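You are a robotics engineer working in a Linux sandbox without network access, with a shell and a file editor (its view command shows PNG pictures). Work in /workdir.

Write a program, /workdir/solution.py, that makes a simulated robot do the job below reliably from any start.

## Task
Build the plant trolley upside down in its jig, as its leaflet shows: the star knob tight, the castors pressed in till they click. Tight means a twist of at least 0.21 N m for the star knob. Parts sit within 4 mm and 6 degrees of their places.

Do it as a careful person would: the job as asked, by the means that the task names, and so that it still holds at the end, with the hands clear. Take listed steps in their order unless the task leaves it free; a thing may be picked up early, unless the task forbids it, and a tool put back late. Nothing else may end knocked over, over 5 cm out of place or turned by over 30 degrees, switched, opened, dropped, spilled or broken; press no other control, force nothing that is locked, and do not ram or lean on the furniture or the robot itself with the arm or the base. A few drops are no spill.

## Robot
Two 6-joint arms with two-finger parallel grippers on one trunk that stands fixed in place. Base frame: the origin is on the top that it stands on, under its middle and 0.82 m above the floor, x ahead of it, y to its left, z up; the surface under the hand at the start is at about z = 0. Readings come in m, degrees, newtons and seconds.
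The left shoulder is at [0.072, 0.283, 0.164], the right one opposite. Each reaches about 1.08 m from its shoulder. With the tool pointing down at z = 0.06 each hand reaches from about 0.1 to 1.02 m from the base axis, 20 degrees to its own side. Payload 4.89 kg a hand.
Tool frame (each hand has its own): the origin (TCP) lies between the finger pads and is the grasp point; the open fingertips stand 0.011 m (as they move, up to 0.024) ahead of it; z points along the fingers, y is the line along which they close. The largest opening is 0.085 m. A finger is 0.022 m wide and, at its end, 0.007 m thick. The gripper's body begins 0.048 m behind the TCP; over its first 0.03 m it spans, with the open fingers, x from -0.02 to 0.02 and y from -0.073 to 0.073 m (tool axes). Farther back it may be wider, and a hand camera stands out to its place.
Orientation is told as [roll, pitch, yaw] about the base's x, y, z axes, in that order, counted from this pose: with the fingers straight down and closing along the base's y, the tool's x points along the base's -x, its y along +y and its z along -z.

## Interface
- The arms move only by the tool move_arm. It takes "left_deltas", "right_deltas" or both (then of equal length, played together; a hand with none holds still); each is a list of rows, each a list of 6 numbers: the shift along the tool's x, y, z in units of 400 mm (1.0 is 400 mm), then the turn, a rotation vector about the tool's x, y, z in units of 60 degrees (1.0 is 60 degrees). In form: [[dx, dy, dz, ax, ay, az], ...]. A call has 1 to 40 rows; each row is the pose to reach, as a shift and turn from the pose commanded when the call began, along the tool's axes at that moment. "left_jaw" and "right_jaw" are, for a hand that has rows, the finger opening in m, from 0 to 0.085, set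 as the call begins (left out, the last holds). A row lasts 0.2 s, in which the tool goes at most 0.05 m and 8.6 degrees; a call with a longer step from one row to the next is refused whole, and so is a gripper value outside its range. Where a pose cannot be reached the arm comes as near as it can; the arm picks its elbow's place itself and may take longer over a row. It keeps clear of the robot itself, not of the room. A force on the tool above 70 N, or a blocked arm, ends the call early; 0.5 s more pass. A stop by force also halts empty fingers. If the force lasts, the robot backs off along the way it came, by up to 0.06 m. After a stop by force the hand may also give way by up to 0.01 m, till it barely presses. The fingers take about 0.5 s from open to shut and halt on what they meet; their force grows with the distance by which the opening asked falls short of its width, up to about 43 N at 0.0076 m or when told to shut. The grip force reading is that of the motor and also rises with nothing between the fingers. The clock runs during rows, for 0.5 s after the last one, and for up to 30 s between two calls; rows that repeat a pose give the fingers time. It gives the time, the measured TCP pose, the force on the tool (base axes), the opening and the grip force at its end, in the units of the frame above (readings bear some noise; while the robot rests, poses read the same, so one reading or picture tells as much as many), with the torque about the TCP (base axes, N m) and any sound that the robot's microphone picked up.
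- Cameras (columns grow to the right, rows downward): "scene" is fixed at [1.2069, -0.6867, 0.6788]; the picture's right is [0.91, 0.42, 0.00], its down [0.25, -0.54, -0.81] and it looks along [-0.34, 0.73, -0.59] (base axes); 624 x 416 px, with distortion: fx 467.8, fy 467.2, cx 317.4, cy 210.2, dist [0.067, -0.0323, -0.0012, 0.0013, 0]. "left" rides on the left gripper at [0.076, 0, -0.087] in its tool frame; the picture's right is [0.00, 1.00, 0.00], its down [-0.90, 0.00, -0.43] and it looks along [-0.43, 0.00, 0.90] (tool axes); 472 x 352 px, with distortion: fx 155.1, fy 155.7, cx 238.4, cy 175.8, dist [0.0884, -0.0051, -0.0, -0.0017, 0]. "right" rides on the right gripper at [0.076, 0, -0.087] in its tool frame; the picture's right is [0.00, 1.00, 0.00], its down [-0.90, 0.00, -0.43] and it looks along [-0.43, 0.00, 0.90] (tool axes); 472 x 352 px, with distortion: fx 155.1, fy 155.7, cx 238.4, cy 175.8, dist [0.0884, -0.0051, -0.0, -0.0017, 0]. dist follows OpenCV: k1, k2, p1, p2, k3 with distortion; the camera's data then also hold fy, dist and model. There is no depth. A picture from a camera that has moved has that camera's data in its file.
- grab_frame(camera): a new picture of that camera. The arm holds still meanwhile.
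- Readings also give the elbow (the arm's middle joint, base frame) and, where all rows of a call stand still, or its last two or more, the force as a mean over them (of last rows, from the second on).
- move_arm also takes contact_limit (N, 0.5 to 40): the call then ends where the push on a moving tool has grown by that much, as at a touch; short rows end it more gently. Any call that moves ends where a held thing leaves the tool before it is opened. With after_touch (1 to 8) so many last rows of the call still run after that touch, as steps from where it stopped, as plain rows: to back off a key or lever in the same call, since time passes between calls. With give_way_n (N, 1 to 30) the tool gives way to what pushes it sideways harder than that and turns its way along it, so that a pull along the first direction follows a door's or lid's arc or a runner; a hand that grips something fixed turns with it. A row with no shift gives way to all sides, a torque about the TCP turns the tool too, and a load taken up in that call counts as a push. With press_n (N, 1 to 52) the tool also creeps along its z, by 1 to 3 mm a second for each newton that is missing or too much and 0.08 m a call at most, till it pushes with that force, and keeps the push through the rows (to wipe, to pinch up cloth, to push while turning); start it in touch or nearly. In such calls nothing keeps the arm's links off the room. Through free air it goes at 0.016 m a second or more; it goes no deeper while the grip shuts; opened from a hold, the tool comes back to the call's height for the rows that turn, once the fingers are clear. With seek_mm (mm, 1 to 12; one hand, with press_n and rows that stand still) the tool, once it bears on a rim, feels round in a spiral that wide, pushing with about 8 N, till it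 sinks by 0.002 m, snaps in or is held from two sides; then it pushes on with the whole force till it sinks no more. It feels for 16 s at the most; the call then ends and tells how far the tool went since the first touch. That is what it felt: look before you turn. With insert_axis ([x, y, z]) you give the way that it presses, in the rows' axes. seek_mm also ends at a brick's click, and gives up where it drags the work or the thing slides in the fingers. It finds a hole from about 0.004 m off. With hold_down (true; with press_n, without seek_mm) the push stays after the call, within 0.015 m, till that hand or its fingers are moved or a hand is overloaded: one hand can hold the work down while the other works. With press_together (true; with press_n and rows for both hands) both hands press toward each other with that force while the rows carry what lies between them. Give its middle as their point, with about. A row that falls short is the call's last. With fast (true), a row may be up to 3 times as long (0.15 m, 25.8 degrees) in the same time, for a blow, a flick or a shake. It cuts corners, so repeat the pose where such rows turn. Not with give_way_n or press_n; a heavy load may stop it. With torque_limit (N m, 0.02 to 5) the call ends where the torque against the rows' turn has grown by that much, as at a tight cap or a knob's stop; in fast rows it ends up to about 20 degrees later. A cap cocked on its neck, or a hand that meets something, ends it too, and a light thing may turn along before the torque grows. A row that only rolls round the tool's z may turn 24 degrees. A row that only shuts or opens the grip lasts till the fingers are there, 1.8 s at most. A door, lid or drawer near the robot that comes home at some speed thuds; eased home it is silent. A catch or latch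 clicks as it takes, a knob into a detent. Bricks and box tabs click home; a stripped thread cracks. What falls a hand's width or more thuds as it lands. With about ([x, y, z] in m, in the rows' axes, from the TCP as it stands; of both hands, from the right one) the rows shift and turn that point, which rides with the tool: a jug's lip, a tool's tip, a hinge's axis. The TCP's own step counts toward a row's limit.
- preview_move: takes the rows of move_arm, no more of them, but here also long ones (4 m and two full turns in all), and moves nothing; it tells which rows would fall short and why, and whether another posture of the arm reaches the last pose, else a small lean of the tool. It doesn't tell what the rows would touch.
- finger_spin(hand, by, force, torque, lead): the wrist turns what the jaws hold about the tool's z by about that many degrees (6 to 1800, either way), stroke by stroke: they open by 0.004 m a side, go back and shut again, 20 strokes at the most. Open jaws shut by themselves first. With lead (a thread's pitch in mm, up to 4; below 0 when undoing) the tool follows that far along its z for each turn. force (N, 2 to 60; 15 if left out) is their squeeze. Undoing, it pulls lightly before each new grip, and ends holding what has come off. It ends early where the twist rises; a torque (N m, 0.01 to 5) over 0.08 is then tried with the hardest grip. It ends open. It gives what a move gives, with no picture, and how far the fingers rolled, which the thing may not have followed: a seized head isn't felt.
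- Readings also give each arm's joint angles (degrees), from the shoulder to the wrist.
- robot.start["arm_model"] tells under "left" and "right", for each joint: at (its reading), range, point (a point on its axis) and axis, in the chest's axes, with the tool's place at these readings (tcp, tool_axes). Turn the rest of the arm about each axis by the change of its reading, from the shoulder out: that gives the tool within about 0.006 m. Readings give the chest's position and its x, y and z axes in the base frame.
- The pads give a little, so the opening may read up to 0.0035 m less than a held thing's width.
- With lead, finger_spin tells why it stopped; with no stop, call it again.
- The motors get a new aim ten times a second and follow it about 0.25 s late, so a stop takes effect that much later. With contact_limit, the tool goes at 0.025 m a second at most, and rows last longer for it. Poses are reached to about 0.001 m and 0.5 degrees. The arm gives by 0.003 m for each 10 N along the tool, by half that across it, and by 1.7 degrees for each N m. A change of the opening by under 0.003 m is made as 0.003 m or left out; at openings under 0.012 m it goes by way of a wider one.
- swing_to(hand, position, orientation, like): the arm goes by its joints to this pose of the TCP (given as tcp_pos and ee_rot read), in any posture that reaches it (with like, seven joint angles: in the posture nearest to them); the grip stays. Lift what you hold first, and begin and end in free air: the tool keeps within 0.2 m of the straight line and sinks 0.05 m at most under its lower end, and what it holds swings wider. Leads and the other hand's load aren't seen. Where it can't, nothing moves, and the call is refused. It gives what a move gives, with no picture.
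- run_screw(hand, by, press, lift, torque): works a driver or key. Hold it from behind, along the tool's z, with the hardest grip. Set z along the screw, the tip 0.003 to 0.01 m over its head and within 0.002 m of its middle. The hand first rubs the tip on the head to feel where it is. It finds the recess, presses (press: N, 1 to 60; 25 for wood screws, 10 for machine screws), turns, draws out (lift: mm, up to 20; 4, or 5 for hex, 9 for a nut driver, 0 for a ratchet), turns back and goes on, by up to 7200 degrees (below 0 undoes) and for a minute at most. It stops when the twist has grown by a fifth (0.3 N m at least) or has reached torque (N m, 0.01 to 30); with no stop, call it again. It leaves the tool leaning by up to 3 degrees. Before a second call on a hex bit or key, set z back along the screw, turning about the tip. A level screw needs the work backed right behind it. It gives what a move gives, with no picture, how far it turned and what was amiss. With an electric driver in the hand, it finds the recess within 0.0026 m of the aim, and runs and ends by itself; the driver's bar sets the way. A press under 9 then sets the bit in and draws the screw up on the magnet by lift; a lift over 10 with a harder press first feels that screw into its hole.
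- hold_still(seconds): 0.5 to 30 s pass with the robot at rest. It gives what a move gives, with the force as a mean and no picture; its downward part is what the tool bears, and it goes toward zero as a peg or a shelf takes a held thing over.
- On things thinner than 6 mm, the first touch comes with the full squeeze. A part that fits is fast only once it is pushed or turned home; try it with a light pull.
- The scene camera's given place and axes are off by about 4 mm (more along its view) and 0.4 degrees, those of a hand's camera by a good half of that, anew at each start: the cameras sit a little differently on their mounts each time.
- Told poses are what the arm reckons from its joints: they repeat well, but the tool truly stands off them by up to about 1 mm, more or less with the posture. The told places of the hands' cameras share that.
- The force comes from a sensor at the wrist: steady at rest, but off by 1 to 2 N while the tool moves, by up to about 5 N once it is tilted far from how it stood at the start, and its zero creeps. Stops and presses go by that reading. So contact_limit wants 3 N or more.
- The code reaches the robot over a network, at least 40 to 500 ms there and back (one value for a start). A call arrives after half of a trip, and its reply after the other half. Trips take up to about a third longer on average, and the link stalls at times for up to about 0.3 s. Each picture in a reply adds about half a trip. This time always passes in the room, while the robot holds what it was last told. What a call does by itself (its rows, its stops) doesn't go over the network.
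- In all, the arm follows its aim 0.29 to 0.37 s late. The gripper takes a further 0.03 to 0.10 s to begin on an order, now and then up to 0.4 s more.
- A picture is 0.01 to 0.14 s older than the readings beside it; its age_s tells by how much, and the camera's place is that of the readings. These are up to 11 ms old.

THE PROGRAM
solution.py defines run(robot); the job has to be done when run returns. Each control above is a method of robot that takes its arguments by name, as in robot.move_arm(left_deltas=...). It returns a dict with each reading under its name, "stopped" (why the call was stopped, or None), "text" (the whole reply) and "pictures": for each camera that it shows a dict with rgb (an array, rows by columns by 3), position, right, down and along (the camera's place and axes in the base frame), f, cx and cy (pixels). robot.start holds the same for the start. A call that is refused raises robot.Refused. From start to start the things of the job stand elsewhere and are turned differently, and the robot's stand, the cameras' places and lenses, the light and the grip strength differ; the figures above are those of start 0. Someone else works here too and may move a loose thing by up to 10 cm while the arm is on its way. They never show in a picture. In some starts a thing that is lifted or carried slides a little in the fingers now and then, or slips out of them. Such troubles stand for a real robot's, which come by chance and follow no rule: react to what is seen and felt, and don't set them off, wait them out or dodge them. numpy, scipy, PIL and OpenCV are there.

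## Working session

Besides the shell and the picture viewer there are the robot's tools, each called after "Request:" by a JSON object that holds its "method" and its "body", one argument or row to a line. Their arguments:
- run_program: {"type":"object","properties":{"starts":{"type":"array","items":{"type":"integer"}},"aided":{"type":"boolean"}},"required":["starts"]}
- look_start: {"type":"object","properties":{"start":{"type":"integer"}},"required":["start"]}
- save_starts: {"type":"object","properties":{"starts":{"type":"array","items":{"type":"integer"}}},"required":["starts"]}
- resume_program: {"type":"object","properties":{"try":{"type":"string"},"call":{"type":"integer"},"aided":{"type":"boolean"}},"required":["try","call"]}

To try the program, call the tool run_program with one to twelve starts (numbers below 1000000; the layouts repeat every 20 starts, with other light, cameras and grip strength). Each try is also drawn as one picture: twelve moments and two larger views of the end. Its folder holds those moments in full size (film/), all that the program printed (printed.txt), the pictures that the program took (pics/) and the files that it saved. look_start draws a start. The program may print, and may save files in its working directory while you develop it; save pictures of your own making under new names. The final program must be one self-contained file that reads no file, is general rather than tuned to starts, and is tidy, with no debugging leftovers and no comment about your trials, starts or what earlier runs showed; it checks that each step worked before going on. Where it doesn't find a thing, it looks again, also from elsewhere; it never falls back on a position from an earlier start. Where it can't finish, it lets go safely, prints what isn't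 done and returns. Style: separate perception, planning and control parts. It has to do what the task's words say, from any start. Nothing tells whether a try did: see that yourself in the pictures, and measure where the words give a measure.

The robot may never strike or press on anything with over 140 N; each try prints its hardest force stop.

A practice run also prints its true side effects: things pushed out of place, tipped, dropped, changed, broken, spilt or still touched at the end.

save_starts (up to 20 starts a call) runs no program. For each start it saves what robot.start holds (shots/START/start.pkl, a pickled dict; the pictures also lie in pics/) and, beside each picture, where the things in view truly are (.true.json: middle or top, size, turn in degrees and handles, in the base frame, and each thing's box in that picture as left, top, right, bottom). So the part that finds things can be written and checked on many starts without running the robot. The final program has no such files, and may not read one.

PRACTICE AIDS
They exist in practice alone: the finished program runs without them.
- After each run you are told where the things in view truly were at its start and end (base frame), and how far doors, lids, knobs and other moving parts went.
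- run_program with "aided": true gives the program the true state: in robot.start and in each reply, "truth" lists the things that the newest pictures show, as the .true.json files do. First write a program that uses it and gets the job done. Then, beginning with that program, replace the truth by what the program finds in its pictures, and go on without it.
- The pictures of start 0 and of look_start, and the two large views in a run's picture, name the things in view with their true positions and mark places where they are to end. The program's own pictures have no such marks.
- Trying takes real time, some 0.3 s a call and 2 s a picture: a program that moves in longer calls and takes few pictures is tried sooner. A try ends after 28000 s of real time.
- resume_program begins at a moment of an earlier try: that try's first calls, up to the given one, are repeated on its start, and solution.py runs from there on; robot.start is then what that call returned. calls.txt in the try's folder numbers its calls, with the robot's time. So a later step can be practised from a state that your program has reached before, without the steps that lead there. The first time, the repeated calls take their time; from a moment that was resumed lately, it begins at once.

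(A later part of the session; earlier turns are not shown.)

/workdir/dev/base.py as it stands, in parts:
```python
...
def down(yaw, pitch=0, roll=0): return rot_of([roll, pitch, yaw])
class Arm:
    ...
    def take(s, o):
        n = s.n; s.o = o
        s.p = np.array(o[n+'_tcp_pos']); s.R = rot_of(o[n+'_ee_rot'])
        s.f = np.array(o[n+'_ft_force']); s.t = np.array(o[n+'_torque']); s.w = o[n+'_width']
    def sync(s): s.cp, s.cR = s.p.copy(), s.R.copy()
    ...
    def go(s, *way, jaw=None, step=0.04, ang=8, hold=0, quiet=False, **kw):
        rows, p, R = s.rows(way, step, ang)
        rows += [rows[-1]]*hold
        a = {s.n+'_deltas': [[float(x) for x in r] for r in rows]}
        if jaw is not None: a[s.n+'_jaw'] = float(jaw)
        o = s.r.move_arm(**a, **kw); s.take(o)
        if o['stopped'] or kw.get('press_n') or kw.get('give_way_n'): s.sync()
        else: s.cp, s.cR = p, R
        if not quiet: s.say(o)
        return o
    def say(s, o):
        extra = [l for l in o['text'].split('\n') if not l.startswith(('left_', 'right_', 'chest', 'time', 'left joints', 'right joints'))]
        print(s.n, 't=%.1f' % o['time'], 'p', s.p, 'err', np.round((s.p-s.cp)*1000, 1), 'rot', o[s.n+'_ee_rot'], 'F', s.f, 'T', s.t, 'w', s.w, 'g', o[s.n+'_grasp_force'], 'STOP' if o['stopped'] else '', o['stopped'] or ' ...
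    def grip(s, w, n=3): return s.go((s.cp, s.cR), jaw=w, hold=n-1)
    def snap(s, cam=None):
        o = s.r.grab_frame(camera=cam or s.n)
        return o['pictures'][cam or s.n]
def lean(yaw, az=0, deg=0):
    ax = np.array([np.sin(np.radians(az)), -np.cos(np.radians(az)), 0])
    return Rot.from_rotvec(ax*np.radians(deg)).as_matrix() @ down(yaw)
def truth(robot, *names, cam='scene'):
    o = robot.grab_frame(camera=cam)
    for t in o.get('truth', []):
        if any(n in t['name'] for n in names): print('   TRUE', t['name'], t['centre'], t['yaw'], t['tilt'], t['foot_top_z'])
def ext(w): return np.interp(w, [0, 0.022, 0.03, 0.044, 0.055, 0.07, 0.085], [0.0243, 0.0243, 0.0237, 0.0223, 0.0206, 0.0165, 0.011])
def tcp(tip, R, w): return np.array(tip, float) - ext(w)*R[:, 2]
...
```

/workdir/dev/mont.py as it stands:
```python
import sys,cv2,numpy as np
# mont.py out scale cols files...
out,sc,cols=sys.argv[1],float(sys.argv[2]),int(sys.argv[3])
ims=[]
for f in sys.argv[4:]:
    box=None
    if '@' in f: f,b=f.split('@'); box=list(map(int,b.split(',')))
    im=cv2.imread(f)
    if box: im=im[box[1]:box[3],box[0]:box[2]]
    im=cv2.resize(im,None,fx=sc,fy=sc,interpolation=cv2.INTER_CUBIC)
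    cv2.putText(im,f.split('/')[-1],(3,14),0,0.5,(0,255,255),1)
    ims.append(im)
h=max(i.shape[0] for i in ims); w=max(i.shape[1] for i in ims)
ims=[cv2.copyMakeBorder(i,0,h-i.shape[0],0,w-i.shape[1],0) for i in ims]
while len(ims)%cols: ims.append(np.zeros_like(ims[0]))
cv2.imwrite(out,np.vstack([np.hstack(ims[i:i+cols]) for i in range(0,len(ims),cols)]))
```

Request:
{"method": "run_program", "body": {
  "starts": [0],
  "aided": true
}}

```text
start 0: the program ran to its end; ended at 82 s after 51 calls; force stops 0; side effects: none; picture: runs/005_start0/film.png
truly, at the start (base frame, m): cross beam middle [0.855, -0.125, 0.024], turned 180.0 degrees; wide washer middle [0.95, 0.2, 0.026], turned 90.0 degrees; end guard middle [0.926, -0.295, 0.021], turned 180.0 degrees; castor socket middle [0.955, 0.305, 0.027], turned 90.0 degrees; end guard middle [0.93, -0.204, 0.021], turned 90.0 degrees; castor socket middle [0.955, 0.365, 0.027], turned 90.0 degrees; end guard middle [0.82, -0.299, 0.021], turned -90.0 degrees; castor socket middle [0.955, 0.425, 0.027], turned 90.0 degrees; end guard middle [0.816, -0.207, 0.021], turned 180.0 degrees; castor socket middle [0.955, 0.485, 0.027], turned 90.0 degrees; star knob middle [0.76, 0.2, 0.023], turned 90.0 degrees; twin castor middle [0.755, 0.354, 0.049], turned 90.0 degrees; twin castor middle [0.755, 0.469, 0.049], turned 90.0 degrees; twin castor middle [0.84, 0.354, 0.049], turned 90.0 degrees; twin castor middle [0.84, 0.469, 0.049], turned 90.0 degrees; pencil middle [0.425, -0.14, 0.004], turned -95.0 degrees
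truly, at the end (base frame, m): cross beam middle [0.855, 0.09, 0.024], turned 180.0 degrees; wide washer middle [0.855, 0.09, 0.038], turned 98.0 degrees; end guard middle [0.926, -0.295, 0.021], turned 180.0 degrees; castor socket middle [0.955, 0.305, 0.027], turned 90.0 degrees; end guard middle [0.93, -0.204, 0.021], turned 90.0 degrees; castor socket middle [0.955, 0.365, 0.027], turned 90.0 degrees; end guard middle [0.82, -0.299, 0.021], turned -90.0 degrees; castor socket middle [0.955, 0.425, 0.027], turned 90.0 degrees; end guard middle [0.816, -0.207, 0.021], turned 180.0 degrees; castor socket middle [0.955, 0.485, 0.027], turned 90.0 degrees; star knob middle [0.916, 0.051, 0.023], turned 168.0 degrees; twin castor middle [0.755, 0.469, 0.049], turned 90.0 degrees; twin castor middle [0.84, 0.354, 0.049], turned 90.0 degrees; twin castor middle [0.84, 0.469, 0.049], turned 90.0 degrees; studded beam middle [0.855, 0.09, 0.03], turned 90.0 degrees; trolley kit board middle [0.855, 0.09, 0.018], turned 90.0 degrees
  0.  ] w 0.0496 g 0.0   
left t=40.8 p [0.8496 0.0915 0.1063] err [-0.3  0.1 -0.3] rot [0.0, -12.9, -15.0] F [ 0.2  0.8 -0.4] T [-0.13  0.01 -0.03] w 0.0496 g 0.0   
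   TRUE wide washer [0.855, 0.09, 0.038] 98.0 0 [0.036, 0.039]
left t=43.3 p [0.7596 0.2017 0.105 ] err [-0.4  0.6  0.4] rot [0.0, -0.5, 0.0] F [ 0.3  0.  -0.3] T [0.01 0.06 0.01] w 0.0496 g 0.1   
left t=44.9 p [0.7596 0.2015 0.0444] err [-0.4  0.4 -0.2] rot [0.2, -0.3, -0.1] F [-0.1  0.4  0. ] T [-0.06  0.    0.02] w 0.0496 g 0.1   
left t=46.6 p [0.7596 0.2015 0.0446] err [-0.4  0.4  0. ] rot [0.2, -0.3, -0.1] F [0.2 0.  0.3] T [0.   0.05 0.03] w 0.0328 g 42.3   
left t=48.5 p [0.7596 0.2011 0.1041] err [-0.4  0.  -0.5] rot [-0.1, 0.0, 0.0] F [-0.1  0.  -0.8] T [ 0.   -0.01 -0.01] w 0.0328 g 42.2   
   TRUE star knob [0.76, 0.202, 0.082] 90.0 0 [0.072, 0.093]
left t=51.6 p [0.8544 0.091  0.0876] err [-0.6 -0.1  0. ] rot [-0.1, -0.1, 0.0] F [-0.1  0.1 -0.1] T [-0.03  0.    0.01] w 0.0328 g 42.3   
   TRUE star knob [0.855, 0.092, 0.065] 90.0 0 [0.055, 0.076]
left t=54.3 p [0.8545 0.091  0.0796] err [0. 0. 0.] rot [-0.1, 0.0, 0.0] F [0.4 0.2 0.5] T [-0.05  0.02  0.01] w 0.0328 g 43.0 STOP stopped in row 6 (left hand): the force on the tool changed by as much as was asked; the commanded pose now lies on the row's line, as far along as the tool got ["stopped in row 6 (left hand): the force on the tool changed by as much as was asked; the commanded pose now lies on the row's line, as far along as the tool got"]
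   TRUE star knob [0.855, 0.092, 0.058] 90.0 0 [0.047, 0.068]
left t=76.1 p [0.8531 0.0913 0.0799] err [0. 0. 0.] rot [0.4, -0.1, 20.0] F [-0.4  0.   0.1] T [-0.01 -0.05  0.03] w 0.0 g 32.2 STOP the grip shut on nothing ['fingers rolled: 160.0', 'strokes: 2', 'stopped: the grip shut on nothing']
   TRUE star knob [0.916, 0.051, 0.023] 168.0 180 [0.012, 0.033]
left t=78.9 p [0.8531 0.0913 0.0799] err [0. 0. 0.] rot [0.4, -0.1, 20.0] F [-0.3  0.3  0. ] T [-0.06 -0.04  0.02] w 0.0 g 31.9 STOP the jaws are shut, and hold nothing ['fingers rolled: 0.0', 'strokes: 0', 'stopped: the jaws are shut, and hold nothing']
   TRUE star knob [0.916, 0.051, 0.023] 168.0 180 [0.012, 0.033]
left t=81.6 p [0.8531 0.0913 0.0799] err [0. 0. 0.] rot [0.4, -0.1, 20.0] F [-0.2  0.4  0. ] T [-0.07 -0.02  0.02] w 0.0 g 32.5 STOP the jaws are shut, and hold nothing ['fingers rolled: 0.0', 'strokes: 0', 'stopped: the jaws are shut, and hold nothing']
   TRUE star knob [0.916, 0.051, 0.023] 168.0 180 [0.012, 0.033]
```

```bash
cd /workdir; cut -c1-200 runs/005_start0/printed.txt | head -32; ls runs/005_start0/pics/*left.png | xargs -n1 basename| tr '\n' ' '; sed -i "s/'STOP' if o\['stopped'\] else '', o\['stopped'\] or '', extra or '')/('STOP '+o['stopped'][:60]) if o['stopped'] else '', [e[:150] for e in extra if 'as much as was asked' not in e] or '')/" dev/base.py
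```

```text
right t=4.0 p [ 0.8032 -0.1246  0.1002] err [-0.2  0.4 -0.6] rot [-0.1, -11.9, -0.1] F [ 0.3 -0.2 -0.4] T [0.04 0.01 0.02] w 0.0653 g 0.0   
right t=5.7 p [ 0.8032 -0.1247  0.0404] err [-0.2  0.3 -0.4] rot [-0.1, -12.0, -0.1] F [ 0.  -0.1 -0.2] T [ 0.03 -0.02  0.01] w 0.0653 g 0.1   
right t=7.3 p [ 0.8031 -0.1247  0.0407] err [-0.3  0.3 -0.1] rot [-0.1, -12.0, -0.1] F [-0.4 -0.5 -0.2] T [ 0.04  0.03 -0.01] w 0.044 g 41.8   
right t=8.8 p [ 0.8029 -0.1249  0.0903] err [-0.5  0.1 -0.5] rot [-0.1, -11.8, 0.0] F [ 0.5  0.1 -2.5] T [0.01 0.12 0.01] w 0.044 g 42.5   
   TRUE cross beam [0.854, -0.125, 0.073] 180.0 0 [0.061, 0.086]
   TRUE studded beam [0.855, 0.09, 0.03] 90.0 0 [0.012, 0.047]
right t=12.2 p [0.8035 0.0902 0.0706] err [ 0.1  0.2 -0.2] rot [-0.1, -11.8, -0.1] F [ 0.1  0.  -2.1] T [0.02 0.09 0.02] w 0.044 g 43.0   
   TRUE cross beam [0.855, 0.09, 0.053] 180.0 0 [0.041, 0.066]
   TRUE studded beam [0.855, 0.09, 0.03] 90.0 0 [0.012, 0.047]
right t=16.4 p [0.8034 0.0899 0.0408] err [0. 0. 0.] rot [-0.1, -12.1, 0.0] F [-0.1 -0.7  0.4] T [0.06 0.09 0.05] w 0.044 g 42.4 STOP stopped in row 11 (right hand): the force on the tool changed by a
   TRUE cross beam [0.855, 0.09, 0.024] 180.0 0 [0.012, 0.036]
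   TRUE studded beam [0.855, 0.09, 0.03] 90.0 0 [0.012, 0.047]
right t=18.9 p [0.8034 0.0899 0.0407] err [ 0.   0.  -0.1] rot [-0.1, -12.2, -0.1] F [ 0.  -0.4 -0.3] T [ 0.06 -0.01  0.03] w 0.0656 g 0.2   
right t=22.1 p [ 0.7501 -0.2501  0.1999] err [ 0.1 -0.1 -0.1] rot [0.1, 0.0, 0.1] F [ 0.   0.  -0.2] T [-0.01  0.02  0.  ] w 0.0656 g 0.1   
   TRUE cross beam [0.855, 0.09, 0.024] 180.0 0 [0.012, 0.036]
left t=26.4 p [0.945  0.2011 0.0949] err [ 0.1 -0.3  0.3] rot [-0.2, -12.8, -14.9] F [0.6 0.3 0. ] T [-0.06  0.07  0.  ] w 0.0503 g 0.0   
left t=28.1 p [0.9447 0.2018 0.0445] err [-0.2  0.4 -0.1] rot [-0.2, -12.9, -15.0] F [0.4 0.6 0.4] T [-0.09  0.04 -0.01] w 0.0503 g 0.0   
left t=29.7 p [0.9447 0.2015 0.0449] err [-0.2  0.1  0.3] rot [-0.3, -13.0, -15.0] F [ 0.8 -1.2  0.9] T [-0.12  0.07 -0.02] w 0.0281 g 42.9   
left t=31.6 p [0.9447 0.202  0.0947] err [-0.2  0.6  0.1] rot [-0.2, -12.9, -15.0] F [ 0.3  0.8 -0.1] T [-0.1   0.02 -0.04] w 0.0281 g 42.7   
   TRUE wide washer [0.95, 0.201, 0.075] 99.0 1 [0.073, 0.077]
left t=34.6 p [0.8497 0.0918 0.0746] err [-0.2  0.4  0. ] rot [0.0, -12.9, -15.0] F [0.7 0.2 0.4] T [-0.03  0.1  -0.01] w 0.0281 g 43.0   
   TRUE wide washer [0.855, 0.091, 0.055] 99.0 0 [0.054, 0.057]
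left t=37.3 p [0.8501 0.0914 0.067 ] err [0. 0. 0.] rot [-0.1, -12.9, -15.0] F [ 0.5 -0.3  0.3] T [-0.03  0.1   0.  ] w 0.0281 g 42.8 STOP stopped in row 6 (left hand): the force on the tool changed b
   TRUE wide washer [0.855, 0.091, 0.048] 99.0 0 [0.046, 0.05]
left t=39.8 p [0.8502 0.0915 0.0671] err [0.1 0.1 0.1] rot [0.0, -12.9, -15.0] F [0.7 0.2 0.1] T [-0.03  0.08  0.  ] w 0.0496 g 0.0   
left t=40.8 p [0.8496 0.0915 0.1063] err [-0.3  0.1 -0.3] rot [0.0, -12.9, -15.0] F [ 0.2  0.8 -0.4] T [-0.13  0.01 -0.03] w 0.0496 g 0.0   
   TRUE wide washer [0.855, 0.09, 0.038] 98.0 0 [0.036, 0.039]
left t=43.3 p [0.7596 0.2017 0.105 ] err [-0.4  0.6  0.4] rot [0.0, -0.5, 0.0] F [ 0.3  0.  -0.3] T [0.01 0.06 0.01] w 0.0496 g 0.1   
left t=44.9 p [0.7596 0.2015 0.0444] err [-0.4  0.4 -0.2] rot [0.2, -0.3, -0.1] F [-0.1  0.4  0. ] T [-0.06  0.    0.02] w 0.0496 g 0.1   
left t=46.6 p [0.7596 0.2015 0.0446] err [-0.4  0.4  0. ] rot [0.2, -0.3, -0.1] F [0.2 0.  0.3] T [0.   0.05 0.03] w 0.0328 g 42.3   
left t=48.5 p [0.7596 0.2011 0.1041] err [-0.4  0.  -0.5] rot [-0.1, 0.0, 0.0] F [-0.1  0.  -0.8] T [ 0.   -0.01 -0.01] w 0.0328 g 42.2   
   TRUE star knob [0.76, 0.202, 0.082] 90.0 0 [0.072, 0.093]
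000_left.png 022_left.png 024_left.png 027_left.png 030_left.png 034_left.png 040_left.png 042_left.png 045_left.png 048_left.png 
```

```bash
cd /workdir; P=runs/005_start0/pics; B=180,135,300,235; python3 dev/mont.py pics/a.png 4 4 $(for k in 022 024 027 030 034 040 045 048; do echo $P/${k}_left.png@$B; done); cat runs/005_start0/calls.txt | sed -n 30,47p | tr '\n' ';'
cat > dev/e4.py <<'EOF'
def run(robot):
    st = robot.start
    L, R = Arm(robot, 'left', st), Arm(robot, 'right', st)
    L.go((L.cp-0.005*Z, L.cR), step=0.01, hold=1)
    o = L.go((L.cp, L.cR), hold=1, press_n=8, seek_mm=4); print(o['text'][-600:])
    truth(robot, 'knob')
    L.snap()
    for i in range(3):
        o = robot.finger_spin(hand='left', by=1800, force=20, torque=0.3, lead=1.0); L.take(o); L.sync(); L.say(o)
        truth(robot, 'knob')
    L.snap()
EOF
cat dev/base.py dev/e4.py > solution.py
```

```text
30 40.8 s move_arm;31 41.1 s grab_frame;32 41.5 s grab_frame;33 43.3 s move_arm;34 44.9 s move_arm;35 46.6 s move_arm;36 46.9 s grab_frame;37 48.5 s move_arm;38 48.8 s grab_frame;39 49.1 s grab_frame;40 51.6 s move_arm;41 51.8 s grab_frame;42 52.2 s grab_frame;43 54.3 s move_arm;44 54.5 s grab_frame;45 54.9 s grab_frame;46 76.1 s finger_spin;47 76.4 s grab_frame;
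```

View /workdir/pics/a.png

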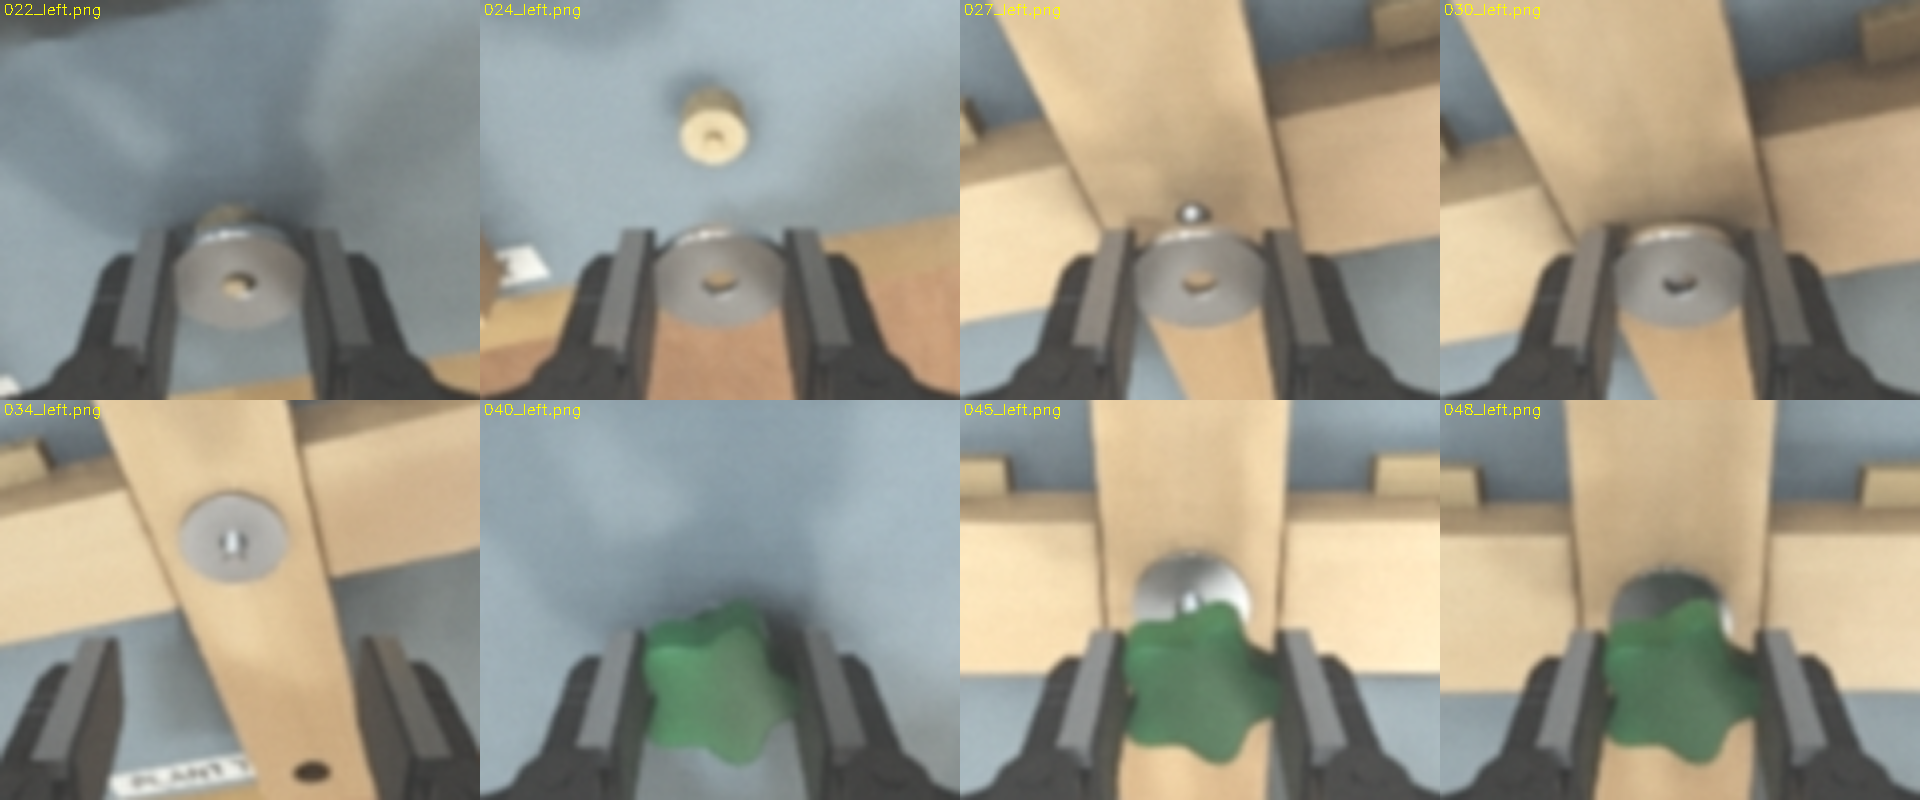

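Request:
{"method": "resume_program", "body": {
  "try": "005_start0",
  "call": 42,
  "aided": true
}}

```text
start 0: the program ran to its end; ended at 228 s after 11 calls; force stops 0; side effects: none; picture: runs/006_start0/film.png
truly, at the start (base frame, m): cross beam middle [0.855, -0.125, 0.024], turned 180.0 degrees; wide washer middle [0.95, 0.2, 0.026], turned 90.0 degrees; end guard middle [0.926, -0.295, 0.021], turned 180.0 degrees; castor socket middle [0.955, 0.305, 0.027], turned 90.0 degrees; end guard middle [0.93, -0.204, 0.021], turned 90.0 degrees; castor socket middle [0.955, 0.365, 0.027], turned 90.0 degrees; end guard middle [0.82, -0.299, 0.021], turned -90.0 degrees; castor socket middle [0.955, 0.425, 0.027], turned 90.0 degrees; end guard middle [0.816, -0.207, 0.021], turned 180.0 degrees; castor socket middle [0.955, 0.485, 0.027], turned 90.0 degrees; star knob middle [0.76, 0.2, 0.023], turned 90.0 degrees; twin castor middle [0.755, 0.354, 0.049], turned 90.0 degrees; twin castor middle [0.755, 0.469, 0.049], turned 90.0 degrees; twin castor middle [0.84, 0.354, 0.049], turned 90.0 degrees; twin castor middle [0.84, 0.469, 0.049], turned 90.0 degrees; pencil middle [0.425, -0.14, 0.004], turned -95.0 degrees
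truly, at the end (base frame, m): cross beam middle [0.855, 0.09, 0.024], turned -179.0 degrees; wide washer middle [0.855, 0.091, 0.038], turned 98.0 degrees; end guard middle [0.926, -0.295, 0.021], turned 180.0 degrees; castor socket middle [0.955, 0.305, 0.027], turned 90.0 degrees; end guard middle [0.93, -0.204, 0.021], turned 90.0 degrees; castor socket middle [0.955, 0.365, 0.027], turned 90.0 degrees; end guard middle [0.82, -0.299, 0.021], turned -90.0 degrees; castor socket middle [0.955, 0.425, 0.027], turned 90.0 degrees; end guard middle [0.816, -0.207, 0.021], turned 180.0 degrees; castor socket middle [0.955, 0.485, 0.027], turned 90.0 degrees; star knob middle [0.855, 0.09, 0.049], turned 82.0 degrees; twin castor middle [0.755, 0.469, 0.049], turned 90.0 degrees; twin castor middle [0.84, 0.354, 0.049], turned 90.0 degrees; twin castor middle [0.84, 0.469, 0.049], turned 90.0 degrees; studded beam middle [0.855, 0.09, 0.03], turned 90.0 degrees; trolley kit board middle [0.855, 0.09, 0.018], turned 90.0 degrees
left t=53.7 p [0.8545 0.091  0.083 ] err [0.  0.1 0.3] rot [-0.1, 0.0, -0.1] F [0.1 0.6 0.1] T [-0.08  0.02  0.01] w 0.0328 g 43.2  
left t=61.1 p [0.8553 0.0897 0.0777] err [0. 0. 0.] rot [-0.8, -0.1, 0.0] F [-1.   0.3  0.6] T [-0.05 -0.13  0.01] w 0.0328 g 42.7 STOP stopped in row 2 (left hand): it sank and bears again, or is ['the left tool went since the first touch: [0.0006, -0.0012, -0.0021]', 'stopped in row 2 (left hand): it sank and bears again, or is held from two sides; the commanded pose is now the measured one']
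 [-0.2, 0.1, 0.3]
right_mean force: [-0.07, 0.09, 0.11]
right_torque: [-0.01, -0.01, 0.0]
right_width: 0.0656
right_grasp_force: 0.1
right_joint angles: [3.0, 30.6, 0.0, 72.4, 102.9, 89.9, 2.8]
right_elbow: [0.2751, -0.4021, 0.53]
left joints allow a turn about the tool's z of: [180.0, -160.0]
the left tool went since the first touch: [0.0006, -0.0012, -0.0021]
chest position: [0.0002, 0.0001, 0.1639]
chest axes: [[1.0, -0.0001, 0.0], [0.0001, 1.0, 0.0], [0.0, 0.0, 1.0]]
stopped in row 2 (left hand): it sank and bears again, or is held from two sides; the commanded pose is now the measured one
   TRUE star knob [0.856, 0.09, 0.056] 90.0 0 [0.045, 0.066]
left t=128.8 p [0.854  0.089  0.0789] err [0. 0. 0.] rot [0.0, 0.0, -160.0] F [0.  0.2 0. ] T [-0.03  0.02  0.  ] w 0.0485 g 0.0  ['fingers rolled: 1060.0', 'strokes: 7']
   TRUE star knob [0.855, 0.09, 0.052] 109.0 0 [0.042, 0.063]
left t=192.6 p [0.8541 0.0893 0.0777] err [0. 0. 0.] rot [-0.1, -0.4, -160.0] F [ 0.   0.8 -0.2] T [-0.11  0.    0.02] w 0.0485 g 0.1  ['fingers rolled: 900.0', 'strokes: 6']
   TRUE star knob [0.854, 0.09, 0.05] -71.0 0 [0.039, 0.06]
left t=226.7 p [0.8545 0.0893 0.0777] err [0. 0. 0.] rot [0.3, -0.1, -6.1] F [0.2 0.2 0.1] T [-0.03  0.02  0.01] w 0.0485 g 0.1 STOP the twist at the wrist rose to the torque asked for ['fingers rolled: 203.0', 'strokes: 4', 'stopped: the twist at the wrist rose to the torque asked for']
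   TRUE star knob [0.855, 0.09, 0.049] 82.0 0 [0.039, 0.06]
```

```bash
cd /workdir; tail -3 runs/006_start0/calls.txt; cat > dev/e5.py <<'EOF'
def guard(robot, R, src, syaw, dst, dyaw, tyaw, deg=0, az=0):
    u = lambda a: np.array([np.cos(np.radians(a)), np.sin(np.radians(a)), 0])
    Q = lean(tyaw, az, deg)
    g = tcp(np.array([*src, 0.019])+0.002*u(syaw), Q, 0.051)
    R.go((g+0.06*Z, Q), jaw=0.066)
    R.go((g, Q), step=0.02, hold=1)
    R.grip(0.0)
    R.go((g+0.06*Z, Q), step=0.02)
    R.snap()
    Q = Rot.from_euler('z', dyaw-syaw, degrees=True).as_matrix() @ Q
    t = tcp(np.array([*dst, 0.028])+0.002*u(dyaw), Q, 0.051)
    R.go((t+0.06*Z, Q), (t+0.02*Z+0.001*u(dyaw), Q), hold=2)
    R.snap(); truth(robot, 'guard')
    R.go((t-0.003*Z+0.001*u(dyaw), Q), step=0.003, contact_limit=6)
    R.go((R.cp-0.004*u(dyaw), Q), step=0.001, contact_limit=4)
    R.grip(0.066)
    R.go((t+0.06*Z, Q))
    R.snap(); truth(robot, 'guard')
def socket(robot, L, src, dst, deg=10, az=0):
    Q = lean(az, az, deg)
    g = tcp([*src, 0.035], Q, 0.022)
    L.go((g+0.06*Z, Q), jaw=0.04)
    L.go((g, Q), step=0.02, hold=1)
    L.grip(0.0)
    L.snap()
    L.go((g+0.05*Z, Q), step=0.02)
    L.snap(); truth(robot, 'socket')
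    t = tcp([*dst, 0.038], Q, 0.022)
    L.go((t+0.07*Z, Q), (t+0.027*Z, Q), hold=2)
    L.snap(); truth(robot, 'socket')
    L.go((t, Q), step=0.003, contact_limit=6)
    L.snap(); truth(robot, 'socket')
    L.grip(0.04)
    L.go((t+0.05*Z, Q), jaw=0.04)
    L.snap(); truth(robot, 'socket')
def run(robot):
    st = robot.start
    L, R = Arm(robot, 'left', st), Arm(robot, 'right', st)
    L.go((L.cp+0.06*Z, L.cR), ([0.85, 0.35, 0.2], down(0)))
    guard(robot, R, (0.82, -0.207), 180, (0.74, 0.09), 180, 0)
    guard(robot, R, (0.82, -0.295), -90, (0.855, -0.025), -90, 90)
    R.go(([0.78, -0.25, 0.2], down(0)))
    socket(robot, L, (0.955, 0.305), (0.74, 0.09), 3)
EOF
cat dev/base.py dev/e5.py > solution.py
```

```text
51 226.7 s finger_spin
52 226.9 s grab_frame
53 227.3 s grab_frame
```

Request:
{"method": "resume_program", "body": {
  "try": "006_start0",
  "call": 53,
  "aided": true
}}

```text
start 0: the program ran to its end; ended at 290 s after 47 calls; force stops 0; side effects: none; picture: runs/007_start0/film.png
truly, at the start (base frame, m): cross beam middle [0.855, -0.125, 0.024], turned 180.0 degrees; wide washer middle [0.95, 0.2, 0.026], turned 90.0 degrees; end guard middle [0.926, -0.295, 0.021], turned 180.0 degrees; castor socket middle [0.955, 0.305, 0.027], turned 90.0 degrees; end guard middle [0.93, -0.204, 0.021], turned 90.0 degrees; castor socket middle [0.955, 0.365, 0.027], turned 90.0 degrees; end guard middle [0.82, -0.299, 0.021], turned -90.0 degrees; castor socket middle [0.955, 0.425, 0.027], turned 90.0 degrees; end guard middle [0.816, -0.207, 0.021], turned 180.0 degrees; castor socket middle [0.955, 0.485, 0.027], turned 90.0 degrees; star knob middle [0.76, 0.2, 0.023], turned 90.0 degrees; twin castor middle [0.755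, 0.354, 0.049], turned 90.0 degrees; twin castor middle [0.755, 0.469, 0.049], turned 90.0 degrees; twin castor middle [0.84, 0.354, 0.049], turned 90.0 degrees; twin castor middle [0.84, 0.469, 0.049], turned 90.0 degrees; pencil middle [0.425, -0.14, 0.004], turned -95.0 degrees
truly, at the end (base frame, m): cross beam middle [0.855, 0.09, 0.024], turned -179.0 degrees; wide washer middle [0.855, 0.091, 0.037], turned 98.0 degrees; end guard middle [0.926, -0.295, 0.021], turned 180.0 degrees; castor socket middle [0.742, 0.084, 0.046], turned 76.0 degrees; end guard middle [0.93, -0.203, 0.021], turned 90.0 degrees; castor socket middle [0.955, 0.365, 0.027], turned 90.0 degrees; end guard middle [0.854, -0.026, 0.045], turned -90.0 degrees; castor socket middle [0.955, 0.425, 0.027], turned 90.0 degrees; end guard middle [0.735, 0.089, 0.03], turned -179.0 degrees; castor socket middle [0.955, 0.485, 0.027], turned 90.0 degrees; star knob middle [0.855, 0.09, 0.049], turned 82.0 degrees; twin castor middle [0.755, 0.354, 0.049], turned 90.0 degrees; twin castor middle [0.755, 0.469, 0.049], turned 90.0 degrees; twin castor middle [0.84, 0.354, 0.049], turned 90.0 degrees; twin castor middle [0.84, 0.469, 0.049], turned 90.0 degrees; studded beam middle [0.855, 0.09, 0.03], turned 90.0 degrees
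truly, parts that move: island left top drawer slides from 0 (shut) to 351 (open) mm: 0 at the start, 0 to 0 on the way, 0 at the end
1] 90.0 0 [0.012, 0.03]
   TRUE end guard [0.854, -0.026, 0.045] -90.0 0 [0.036, 0.054]
   TRUE end guard [0.74, 0.089, 0.038] -180.0 18 [0.022, 0.055]
right t=271.0 p [ 0.7785 -0.2499  0.2003] err [-1.5  0.1  0.3] rot [0.2, -0.1, -0.2] F [0.1 0.  0.5] T [0.   0.03 0.01] w 0.066 g 0.1  
left t=273.6 p [0.953  0.3059 0.1185] err [-0.7  0.9 -0.8] rot [0.2, -2.9, -0.1] F [ 0.3  0.3 -0.2] T [-0.05  0.05  0.  ] w 0.0405 g 0.0  
left t=276.1 p [0.9535 0.305  0.0588] err [-0.2  0.  -0.5] rot [0.2, -2.9, -0.1] F [-0.1  0.5  0.2] T [-0.09 -0.02  0.02] w 0.0405 g 0.1  
left t=277.8 p [0.9534 0.305  0.0588] err [-0.3  0.  -0.5] rot [0.2, -2.9, -0.1] F [-0.1  0.1  0.7] T [-0.05  0.01  0.  ] w 0.0228 g 42.3  
left t=279.7 p [0.9535 0.3047 0.109 ] err [-0.2 -0.3 -0.3] rot [0.2, -2.9, -0.1] F [ 0.5  0.6 -0.6] T [-0.09  0.07 -0.01] w 0.0228 g 42.9  
   TRUE castor socket [0.955, 0.305, 0.077] 90.0 1 [0.064, 0.09]
   TRUE castor socket [0.955, 0.365, 0.027] 90.0 0 [0.014, 0.04]
   TRUE castor socket [0.955, 0.425, 0.027] 90.0 0 [0.014, 0.04]
   TRUE castor socket [0.955, 0.485, 0.027] 90.0 0 [0.014, 0.04]
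left t=283.7 p [0.739  0.0905 0.0937] err [0.3 0.5 4.4] rot [0.2, -3.1, -0.1] F [ 0.3  0.5 10.2] T [-0.01  0.12  0.02] w 0.0228 g 42.4  
   TRUE castor socket [0.74, 0.091, 0.062] 90.0 4 [0.048, 0.076]
   TRUE castor socket [0.955, 0.365, 0.027] 90.0 0 [0.014, 0.04]
   TRUE castor socket [0.955, 0.425, 0.027] 90.0 0 [0.014, 0.04]
   TRUE castor socket [0.955, 0.485, 0.027] 90.0 0 [0.014, 0.04]
left t=286.0 p [0.7383 0.0905 0.0925] err [0. 0. 0.] rot [0.1, -3.4, -0.1] F [ 0.3  0.3 -0.1] T [-0.04  0.07  0.  ] w 0.0228 g 43.0 STOP stopped in row 3 (left hand): the force on the tool changed  
   TRUE castor socket [0.739, 0.091, 0.061] 90.0 10 [0.047, 0.076]
   TRUE castor socket [0.955, 0.365, 0.027] 90.0 0 [0.014, 0.04]
   TRUE castor socket [0.955, 0.425, 0.027] 90.0 0 [0.014, 0.04]
   TRUE castor socket [0.955, 0.485, 0.027] 90.0 0 [0.014, 0.04]
left t=288.4 p [0.7385 0.0906 0.0926] err [0.2 0.1 0.1] rot [-0.1, -3.0, -0.1] F [0.6 0.3 0.2] T [-0.05  0.09  0.01] w 0.0408 g 0.1  
left t=289.5 p [0.7389 0.0897 0.1135] err [ 0.2 -0.3  1.2] rot [-0.3, -2.6, -0.1] F [ 0.6  0.3 -0.1] T [-0.06  0.08 -0.02] w 0.0408 g 0.0  
   TRUE castor socket [0.742, 0.084, 0.046] 76.0 63 [0.027, 0.064]
   TRUE castor socket [0.955, 0.365, 0.027] 90.0 0 [0.014, 0.04]
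   TRUE castor socket [0.955, 0.425, 0.027] 90.0 0 [0.014, 0.04]
   TRUE castor socket [0.955, 0.485, 0.027] 90.0 0 [0.014, 0.04]
```

```bash
cd /workdir; cut -c1-220 runs/007_start0/printed.txt | head -30;  ls runs/007_start0/pics/*t.png | xargs -n1 basename| tr '\n' ' '
```

```text
left t=230.2 p [0.8499 0.3503 0.2001] err [-0.1  0.3  0.1] rot [-0.2, -0.1, -0.1] F [-0.2  0.2 -0.3] T [-0.03 -0.03  0.01] w 0.0485 g 0.1  
right t=231.8 p [ 0.8183 -0.2066  0.1004] err [0.3 0.4 0.2] rot [0.0, 0.2, 0.1] F [-0.3  0.   0.6] T [-0.01 -0.03  0.01] w 0.0656 g 0.0  
right t=233.5 p [ 0.8181 -0.2069  0.04  ] err [ 0.1  0.1 -0.2] rot [0.1, 0.1, 0.1] F [0.2 0.1 0.5] T [0.   0.03 0.02] w 0.0656 g 0.1  
right t=235.2 p [ 0.8181 -0.2069  0.0404] err [0.1 0.1 0.2] rot [0.1, 0.0, 0.1] F [0.2 0.2 0.6] T [0.   0.05 0.01] w 0.0508 g 42.7  
right t=236.6 p [ 0.8179 -0.2068  0.1005] err [-0.1  0.2  0.3] rot [0.1, 0.1, 0.1] F [ 0.2 -0.1  0.4] T [0.03 0.03 0.01] w 0.0508 g 42.3  
right t=240.3 p [0.7364 0.0896 0.0695] err [-0.6 -0.4  0.3] rot [0.1, 0.0, 0.1] F [0.7 0.1 0.7] T [0.01 0.12 0.03] w 0.0508 g 43.2  
   TRUE end guard [0.926, -0.295, 0.021] 180.0 0 [0.012, 0.03]
   TRUE end guard [0.93, -0.204, 0.021] 90.0 0 [0.012, 0.03]
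   TRUE end guard [0.82, -0.299, 0.021] -90.0 0 [0.012, 0.03]
   TRUE end guard [0.734, 0.09, 0.05] -180.0 0 [0.041, 0.059]
right t=242.8 p [0.7373 0.0904 0.0641] err [0. 0. 0.] rot [0.1, 0.0, 0.1] F [0.2 0.3 1.3] T [-0.01  0.03  0.03] w 0.0508 g 42.3 STOP stopped in row 5 (right hand): the force on the tool changed 
right t=244.7 p [0.7407 0.0896 0.0643] err [-0.6 -0.8  0.2] rot [0.1, 0.1, 0.1] F [ 0.1 -0.1  0.9] T [0.04 0.06 0.01] w 0.0508 g 42.7  
right t=246.4 p [0.7407 0.0895 0.0642] err [-0.6 -0.9  0.1] rot [0.1, 0.1, 0.1] F [0.1 0.1 0.9] T [-0.01  0.02  0.01] w 0.066 g 0.0  
right t=247.6 p [0.7374 0.0889 0.1094] err [-0.6 -1.1  0.2] rot [0.1, 0.0, 0.1] F [0.3 0.3 0.2] T [-0.02  0.05  0.  ] w 0.066 g 0.1  
   TRUE end guard [0.926, -0.295, 0.021] 180.0 0 [0.012, 0.03]
   TRUE end guard [0.93, -0.204, 0.021] 90.0 0 [0.012, 0.03]
   TRUE end guard [0.82, -0.299, 0.021] -90.0 0 [0.012, 0.03]
   TRUE end guard [0.74, 0.089, 0.038] -180.0 18 [0.022, 0.055]
right t=251.6 p [ 0.8185 -0.2978  0.1009] err [-1.5 -0.8  0.7] rot [-0.1, -0.1, 90.1] F [0.1 0.3 0.8] T [-0.04  0.04  0.02] w 0.066 g 0.1  
right t=253.3 p [ 0.8192 -0.2973  0.0416] err [-0.8 -0.3  1.4] rot [-0.2, 0.0, 90.0] F [0.3 0.2 1. ] T [-0.01  0.04  0.02] w 0.066 g 0.1  
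right t=255.0 p [ 0.8192 -0.2972  0.0419] err [-0.8 -0.2  1.7] rot [-0.2, 0.0, 90.0] F [ 0.8 -0.2  3. ] T [-0.05  0.09  0.06] w 0.0508 g 42.8  
right t=256.4 p [ 0.8192 -0.2975  0.1016] err [-0.8 -0.5  1.4] rot [0.1, 0.2, 90.0] F [0.4 0.2 0.3] T [-0.02  0.06  0.01] w 0.0508 g 42.5  
right t=259.9 p [ 0.8545 -0.0286  0.0697] err [-0.5 -0.6  0.5] rot [0.1, 0.2, 90.0] F [ 0.3 -0.3  0.6] T [0.07 0.05 0.03] w 0.0508 g 42.1  
   TRUE end guard [0.926, -0.295, 0.021] 180.0 0 [0.012, 0.03]
   TRUE end guard [0.93, -0.204, 0.021] 90.0 0 [0.012, 0.03]
   TRUE end guard [0.855, -0.03, 0.049] -90.0 0 [0.039, 0.058]
   TRUE end guard [0.74, 0.089, 0.038] -180.0 18 [0.022, 0.055]
right t=262.3 p [ 0.8549 -0.0285  0.0658] err [0. 0. 0.] rot [-0.1, 0.0, 90.1] F [ 0.  -0.1  1.3] T [0.06 0.04 0.02] w 0.0508 g 41.9 STOP stopped in row 4 (right hand): the force on the tool changed 
right t=264.0 p [ 0.8542 -0.0242  0.0662] err [-0.7  0.3  0.4] rot [-0.1, 0.0, 90.1] F [ 0.1 -0.1  0.5] T [0.04 0.01 0.02] w 0.0508 g 42.3  
right t=265.6 p [ 0.8542 -0.0243  0.0661] err [-0.7  0.2  0.3] rot [-0.1, 0.0, 90.1] F [0.5 0.  0.7] T [0.02 0.08 0.02] w 0.066 g 0.0  
068_left.png 074_right.png 077_right.png 083_right.png 089_right.png 091_right.png 097_right.png 103_left.png 105_left.png 108_left.png 111_left.png 115_left.png 
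```

```bash
cd /workdir; python3 - <<'EOF'
s=open('dev/base.py').read()
s=s.replace("""        if o['stopped'] or kw.get('press_n') or kw.get('give_way_n'): s.sync()
""","""        if o['stopped'] and 'line' in o['stopped']:
            d = (p-s.cp)/np.linalg.norm(p-s.cp); s.cp = s.cp + d*((s.p-s.cp)@d)
        elif o['stopped'] or kw.get('press_n') or kw.get('give_way_n'): s.sync()
""")
s=s.replace("    def grip(s","""    def fine(s, p, R, **kw):
        s.go((p, R), hold=1, **kw)
        for i in range(2):
            if np.linalg.norm(s.p-p) < 0.00025: break
            s.sync(); s.go((p, R), hold=1)
    def seek(s, n, mm, **kw):
        return s.go((s.cp, s.cR), hold=1, press_n=n, seek_mm=mm, insert_axis=[float(x) for x in s.cR.T@[0,0,-1.0]], **kw)
    def grip(s""")
s=s.replace("        if any(n in t['name'] for n in names): print","        if any(n in t['name'] for n in names) and (t['centre'][2] > 0.0495 or -0.1 < t['centre'][1] < 0.28): print")
open('dev/base.py','w').write(s)
EOF
cat > dev/e5.py <<'EOF'
u = lambda a: np.array([np.cos(np.radians(a)), np.sin(np.radians(a)), 0])
def guard(robot, R, src, syaw, dst, dyaw, tyaw, deg=0, az=0, side=0):
    Q = lean(tyaw, az, deg)
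    g = tcp(np.array([*src, 0.019])+0.002*u(syaw), Q, 0.051)
    R.go((g+0.06*Z, Q), jaw=0.066, quiet=True)
    R.fine(g, Q, step=0.02)
    R.grip(0.0)
    R.go((g+0.06*Z, Q), step=0.02, quiet=True)
    Q = Rot.from_euler('z', dyaw-syaw, degrees=True).as_matrix() @ Q
    t = tcp(np.array([*dst, 0.028])+0.002*u(dyaw)+side*u(dyaw+90), Q, 0.051)
    R.go((t+0.06*Z, Q), quiet=True); R.fine(t+0.02*Z+0.004*u(dyaw), Q)
    truth(robot, 'guard')
    R.go((R.cp-0.023*Z, R.cR), step=0.003, contact_limit=6)
    if R.p[2] > t[2]+0.005:
        R.seek(8, 2)
    truth(robot, 'guard')
    R.go((R.cp-0.008*u(dyaw), R.cR), step=0.001, contact_limit=4)
    R.grip(0.066)
    R.go((t+0.06*Z, Q), quiet=True)
    R.snap(); truth(robot, 'guard')
def socket(robot, L, src, dst, deg=10, az=0):
    Q = lean(az, az, deg)
    g = tcp([*src, 0.035], Q, 0.022)
    L.go((g+0.06*Z, Q), jaw=0.04, quiet=True)
    L.fine(g, Q, step=0.02)
    L.grip(0.0)
    L.go((g+0.05*Z, Q), step=0.02, quiet=True)
    t = tcp([*dst, 0.038], Q, 0.022)
    L.go((t+0.07*Z, Q), quiet=True); L.fine(t+0.027*Z, Q)
    L.snap(); truth(robot, 'socket')
    L.go((L.cp-0.027*Z, L.cR), step=0.003, contact_limit=6)
    truth(robot, 'socket')
    L.seek(20, 3)
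    truth(robot, 'socket')
    L.grip(0.04)
    L.go((t+0.05*Z, Q), jaw=0.04, quiet=True)
    L.snap(); truth(robot, 'socket')
def run(robot):
    st = robot.start
    L, R = Arm(robot, 'left', st), Arm(robot, 'right', st)
    L.go((L.cp+0.06*Z, L.cR), ([0.85, 0.35, 0.2], down(0)))
    guard(robot, R, (0.82, -0.207), 180, (0.74, 0.0885), 181, 0)
    guard(robot, R, (0.82, -0.295), -90, (0.855, -0.025), -90, 90, side=0.0015)
    R.go(([0.78, -0.25, 0.2], down(0)))
    socket(robot, L, (0.955, 0.305), (0.74, 0.0885), 3)
EOF
cat dev/base.py dev/e5.py > solution.py
```

```text
(no output)
```

Request:
{"method": "resume_program", "body": {
  "try": "006_start0",
  "call": 53,
  "aided": true
}}

```text
start 0: the program ran to its end; ended at 324 s after 60 calls; force stops 0; side effects: none; picture: runs/008_start0/film.png
truly, at the start (base frame, m): cross beam middle [0.855, -0.125, 0.024], turned 180.0 degrees; wide washer middle [0.95, 0.2, 0.026], turned 90.0 degrees; end guard middle [0.926, -0.295, 0.021], turned 180.0 degrees; castor socket middle [0.955, 0.305, 0.027], turned 90.0 degrees; end guard middle [0.93, -0.204, 0.021], turned 90.0 degrees; castor socket middle [0.955, 0.365, 0.027], turned 90.0 degrees; end guard middle [0.82, -0.299, 0.021], turned -90.0 degrees; castor socket middle [0.955, 0.425, 0.027], turned 90.0 degrees; end guard middle [0.816, -0.207, 0.021], turned 180.0 degrees; castor socket middle [0.955, 0.485, 0.027], turned 90.0 degrees; star knob middle [0.76, 0.2, 0.023], turned 90.0 degrees; twin castor middle [0.755, 0.354, 0.049], turned 90.0 degrees; twin castor middle [0.755, 0.469, 0.049], turned 90.0 degrees; twin castor middle [0.84, 0.354, 0.049], turned 90.0 degrees; twin castor middle [0.84, 0.469, 0.049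], turned 90.0 degrees; pencil middle [0.425, -0.14, 0.004], turned -95.0 degrees
truly, at the end (base frame, m): cross beam middle [0.854, 0.091, 0.024], turned -180.0 degrees; wide washer middle [0.854, 0.091, 0.037], turned 98.0 degrees; end guard middle [0.926, -0.295, 0.021], turned 180.0 degrees; castor socket middle [0.739, 0.091, 0.032], turned 90.0 degrees; end guard middle [0.93, -0.203, 0.021], turned 90.0 degrees; castor socket middle [0.955, 0.365, 0.027], turned 90.0 degrees; end guard middle [0.855, -0.029, 0.03], turned -90.0 degrees; castor socket middle [0.955, 0.425, 0.027], turned 90.0 degrees; end guard middle [0.735, 0.091, 0.03], turned -180.0 degrees; castor socket middle [0.955, 0.485, 0.027], turned 90.0 degrees; star knob middle [0.854, 0.091, 0.049], turned 81.0 degrees; twin castor middle [0.755, 0.354, 0.049], turned 90.0 degrees; twin castor middle [0.755, 0.469, 0.049], turned 90.0 degrees; twin castor middle [0.84, 0.354, 0.049], turned 90.0 degrees; twin castor middle [0.84, 0.469, 0.049], turned 90.0 degrees; studded beam middle [0.854, 0.091, 0.03], turned 90.0 degrees
truly, parts that move: island left top drawer slides from 0 (shut) to 351 (open) mm: 0 at the start, 0 to 0 on the way, 0 at the end
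4, 0.1, 89.9] F [ 0.2 -1.4  1. ] T [0.06 0.04 0.04] w 0.0508 g 42.4 STOP stopped in row 8 (right hand): the force on the tool changed 
right t=287.4 p [ 0.8547 -0.0267  0.0495] err [-0.1  0.   0.1] rot [0.4, 0.1, 89.9] F [ 0.4 -0.3  0.5] T [0.07 0.07 0.  ] w 0.066 g 0.0  
   TRUE end guard [0.855, -0.029, 0.03] -90.0 0 [0.021, 0.039]
   TRUE end guard [0.735, 0.09, 0.03] -179.0 0 [0.021, 0.039]
right t=293.0 p [ 0.7795 -0.2496  0.2002] err [-0.5  0.4  0.2] rot [0.0, 0.0, 0.1] F [0.3 0.1 0.7] T [0.01 0.08 0.02] w 0.066 g 0.0  
left t=297.2 p [0.9529 0.306  0.0583] err [-0.8  1.  -1. ] rot [0.2, -2.8, -0.1] F [0.5 0.3 0. ] T [-0.05  0.07  0.01] w 0.0405 g 0.1  
left t=298.5 p [0.9533 0.305  0.0597] err [-0.4  0.   0.4] rot [-0.3, -3.1, -0.1] F [ 0.7  0.1 -0.4] T [-0.04  0.1   0.  ] w 0.0405 g 0.0  
left t=299.7 p [0.9548 0.3043 0.0597] err [ 1.1 -0.7  0.4] rot [0.2, -2.9, -0.1] F [0.2 0.  0.2] T [-0.01  0.04  0.  ] w 0.0405 g 0.1  
left t=301.4 p [0.9548 0.3043 0.0599] err [ 1.1 -0.7  0.6] rot [0.2, -2.9, -0.1] F [0.3 0.2 0.6] T [-0.03  0.05  0.01] w 0.0228 g 43.2  
left t=306.8 p [0.7395 0.0879 0.0885] err [ 0.8 -0.6 -0.8] rot [0.2, -2.9, -0.1] F [ 0.5  0.2 -0.2] T [-0.05  0.07  0.  ] w 0.0228 g 42.9  
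left t=308.1 p [0.7394 0.0879 0.0896] err [ 0.7 -0.6  0.3] rot [0.2, -2.9, -0.1] F [ 0.3  0.2 -0.6] T [-0.04  0.05  0.01] w 0.0228 g 42.7  
left t=309.4 p [0.7383 0.0887 0.0893] err [-0.4  0.2  0. ] rot [-0.3, -3.1, 0.4] F [-0.2  0.  -0.2] T [-0.01 -0.01  0.01] w 0.0228 g 42.8  
   TRUE castor socket [0.739, 0.089, 0.057] 90.0 1 [0.043, 0.07]
left t=313.1 p [0.7382 0.0891 0.0644] err [-0.5  0.6  0. ] rot [-0.3, -3.1, 0.4] F [ 0.6 -0.4  0.1] T [0.03 0.09 0.01] w 0.0228 g 42.7 STOP stopped in row 9 (left hand): the force on the tool changed  
   TRUE castor socket [0.739, 0.089, 0.032] 90.0 1 [0.019, 0.045]
left t=319.8 p [0.7381 0.0909 0.0648] err [0. 0. 0.] rot [-0.9, -3.3, 0.3] F [ 0.5 -0.2  0.5] T [-0.01  0.06 -0.01] w 0.0228 g 42.5 STOP stopped in row 2 (left hand): it sank and bears again, or is ['the left tool went since the first touch: [-0.0004, 0.0018, 0.0001]', 'stopped in row 2 (left hand): it sank and bears again, or is held from two sides; the commanded pose is now the measured one']
   TRUE castor socket [0.739, 0.091, 0.032] 90.0 1 [0.019, 0.045]
left t=321.8 p [0.7381 0.091  0.0648] err [0.  0.1 0. ] rot [-0.9, -3.3, 0.4] F [ 0.5  0.1 -0.3] T [-0.02  0.07 -0.01] w 0.0408 g 0.0  
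   TRUE castor socket [0.739, 0.091, 0.032] 90.0 0 [0.019, 0.045]
```

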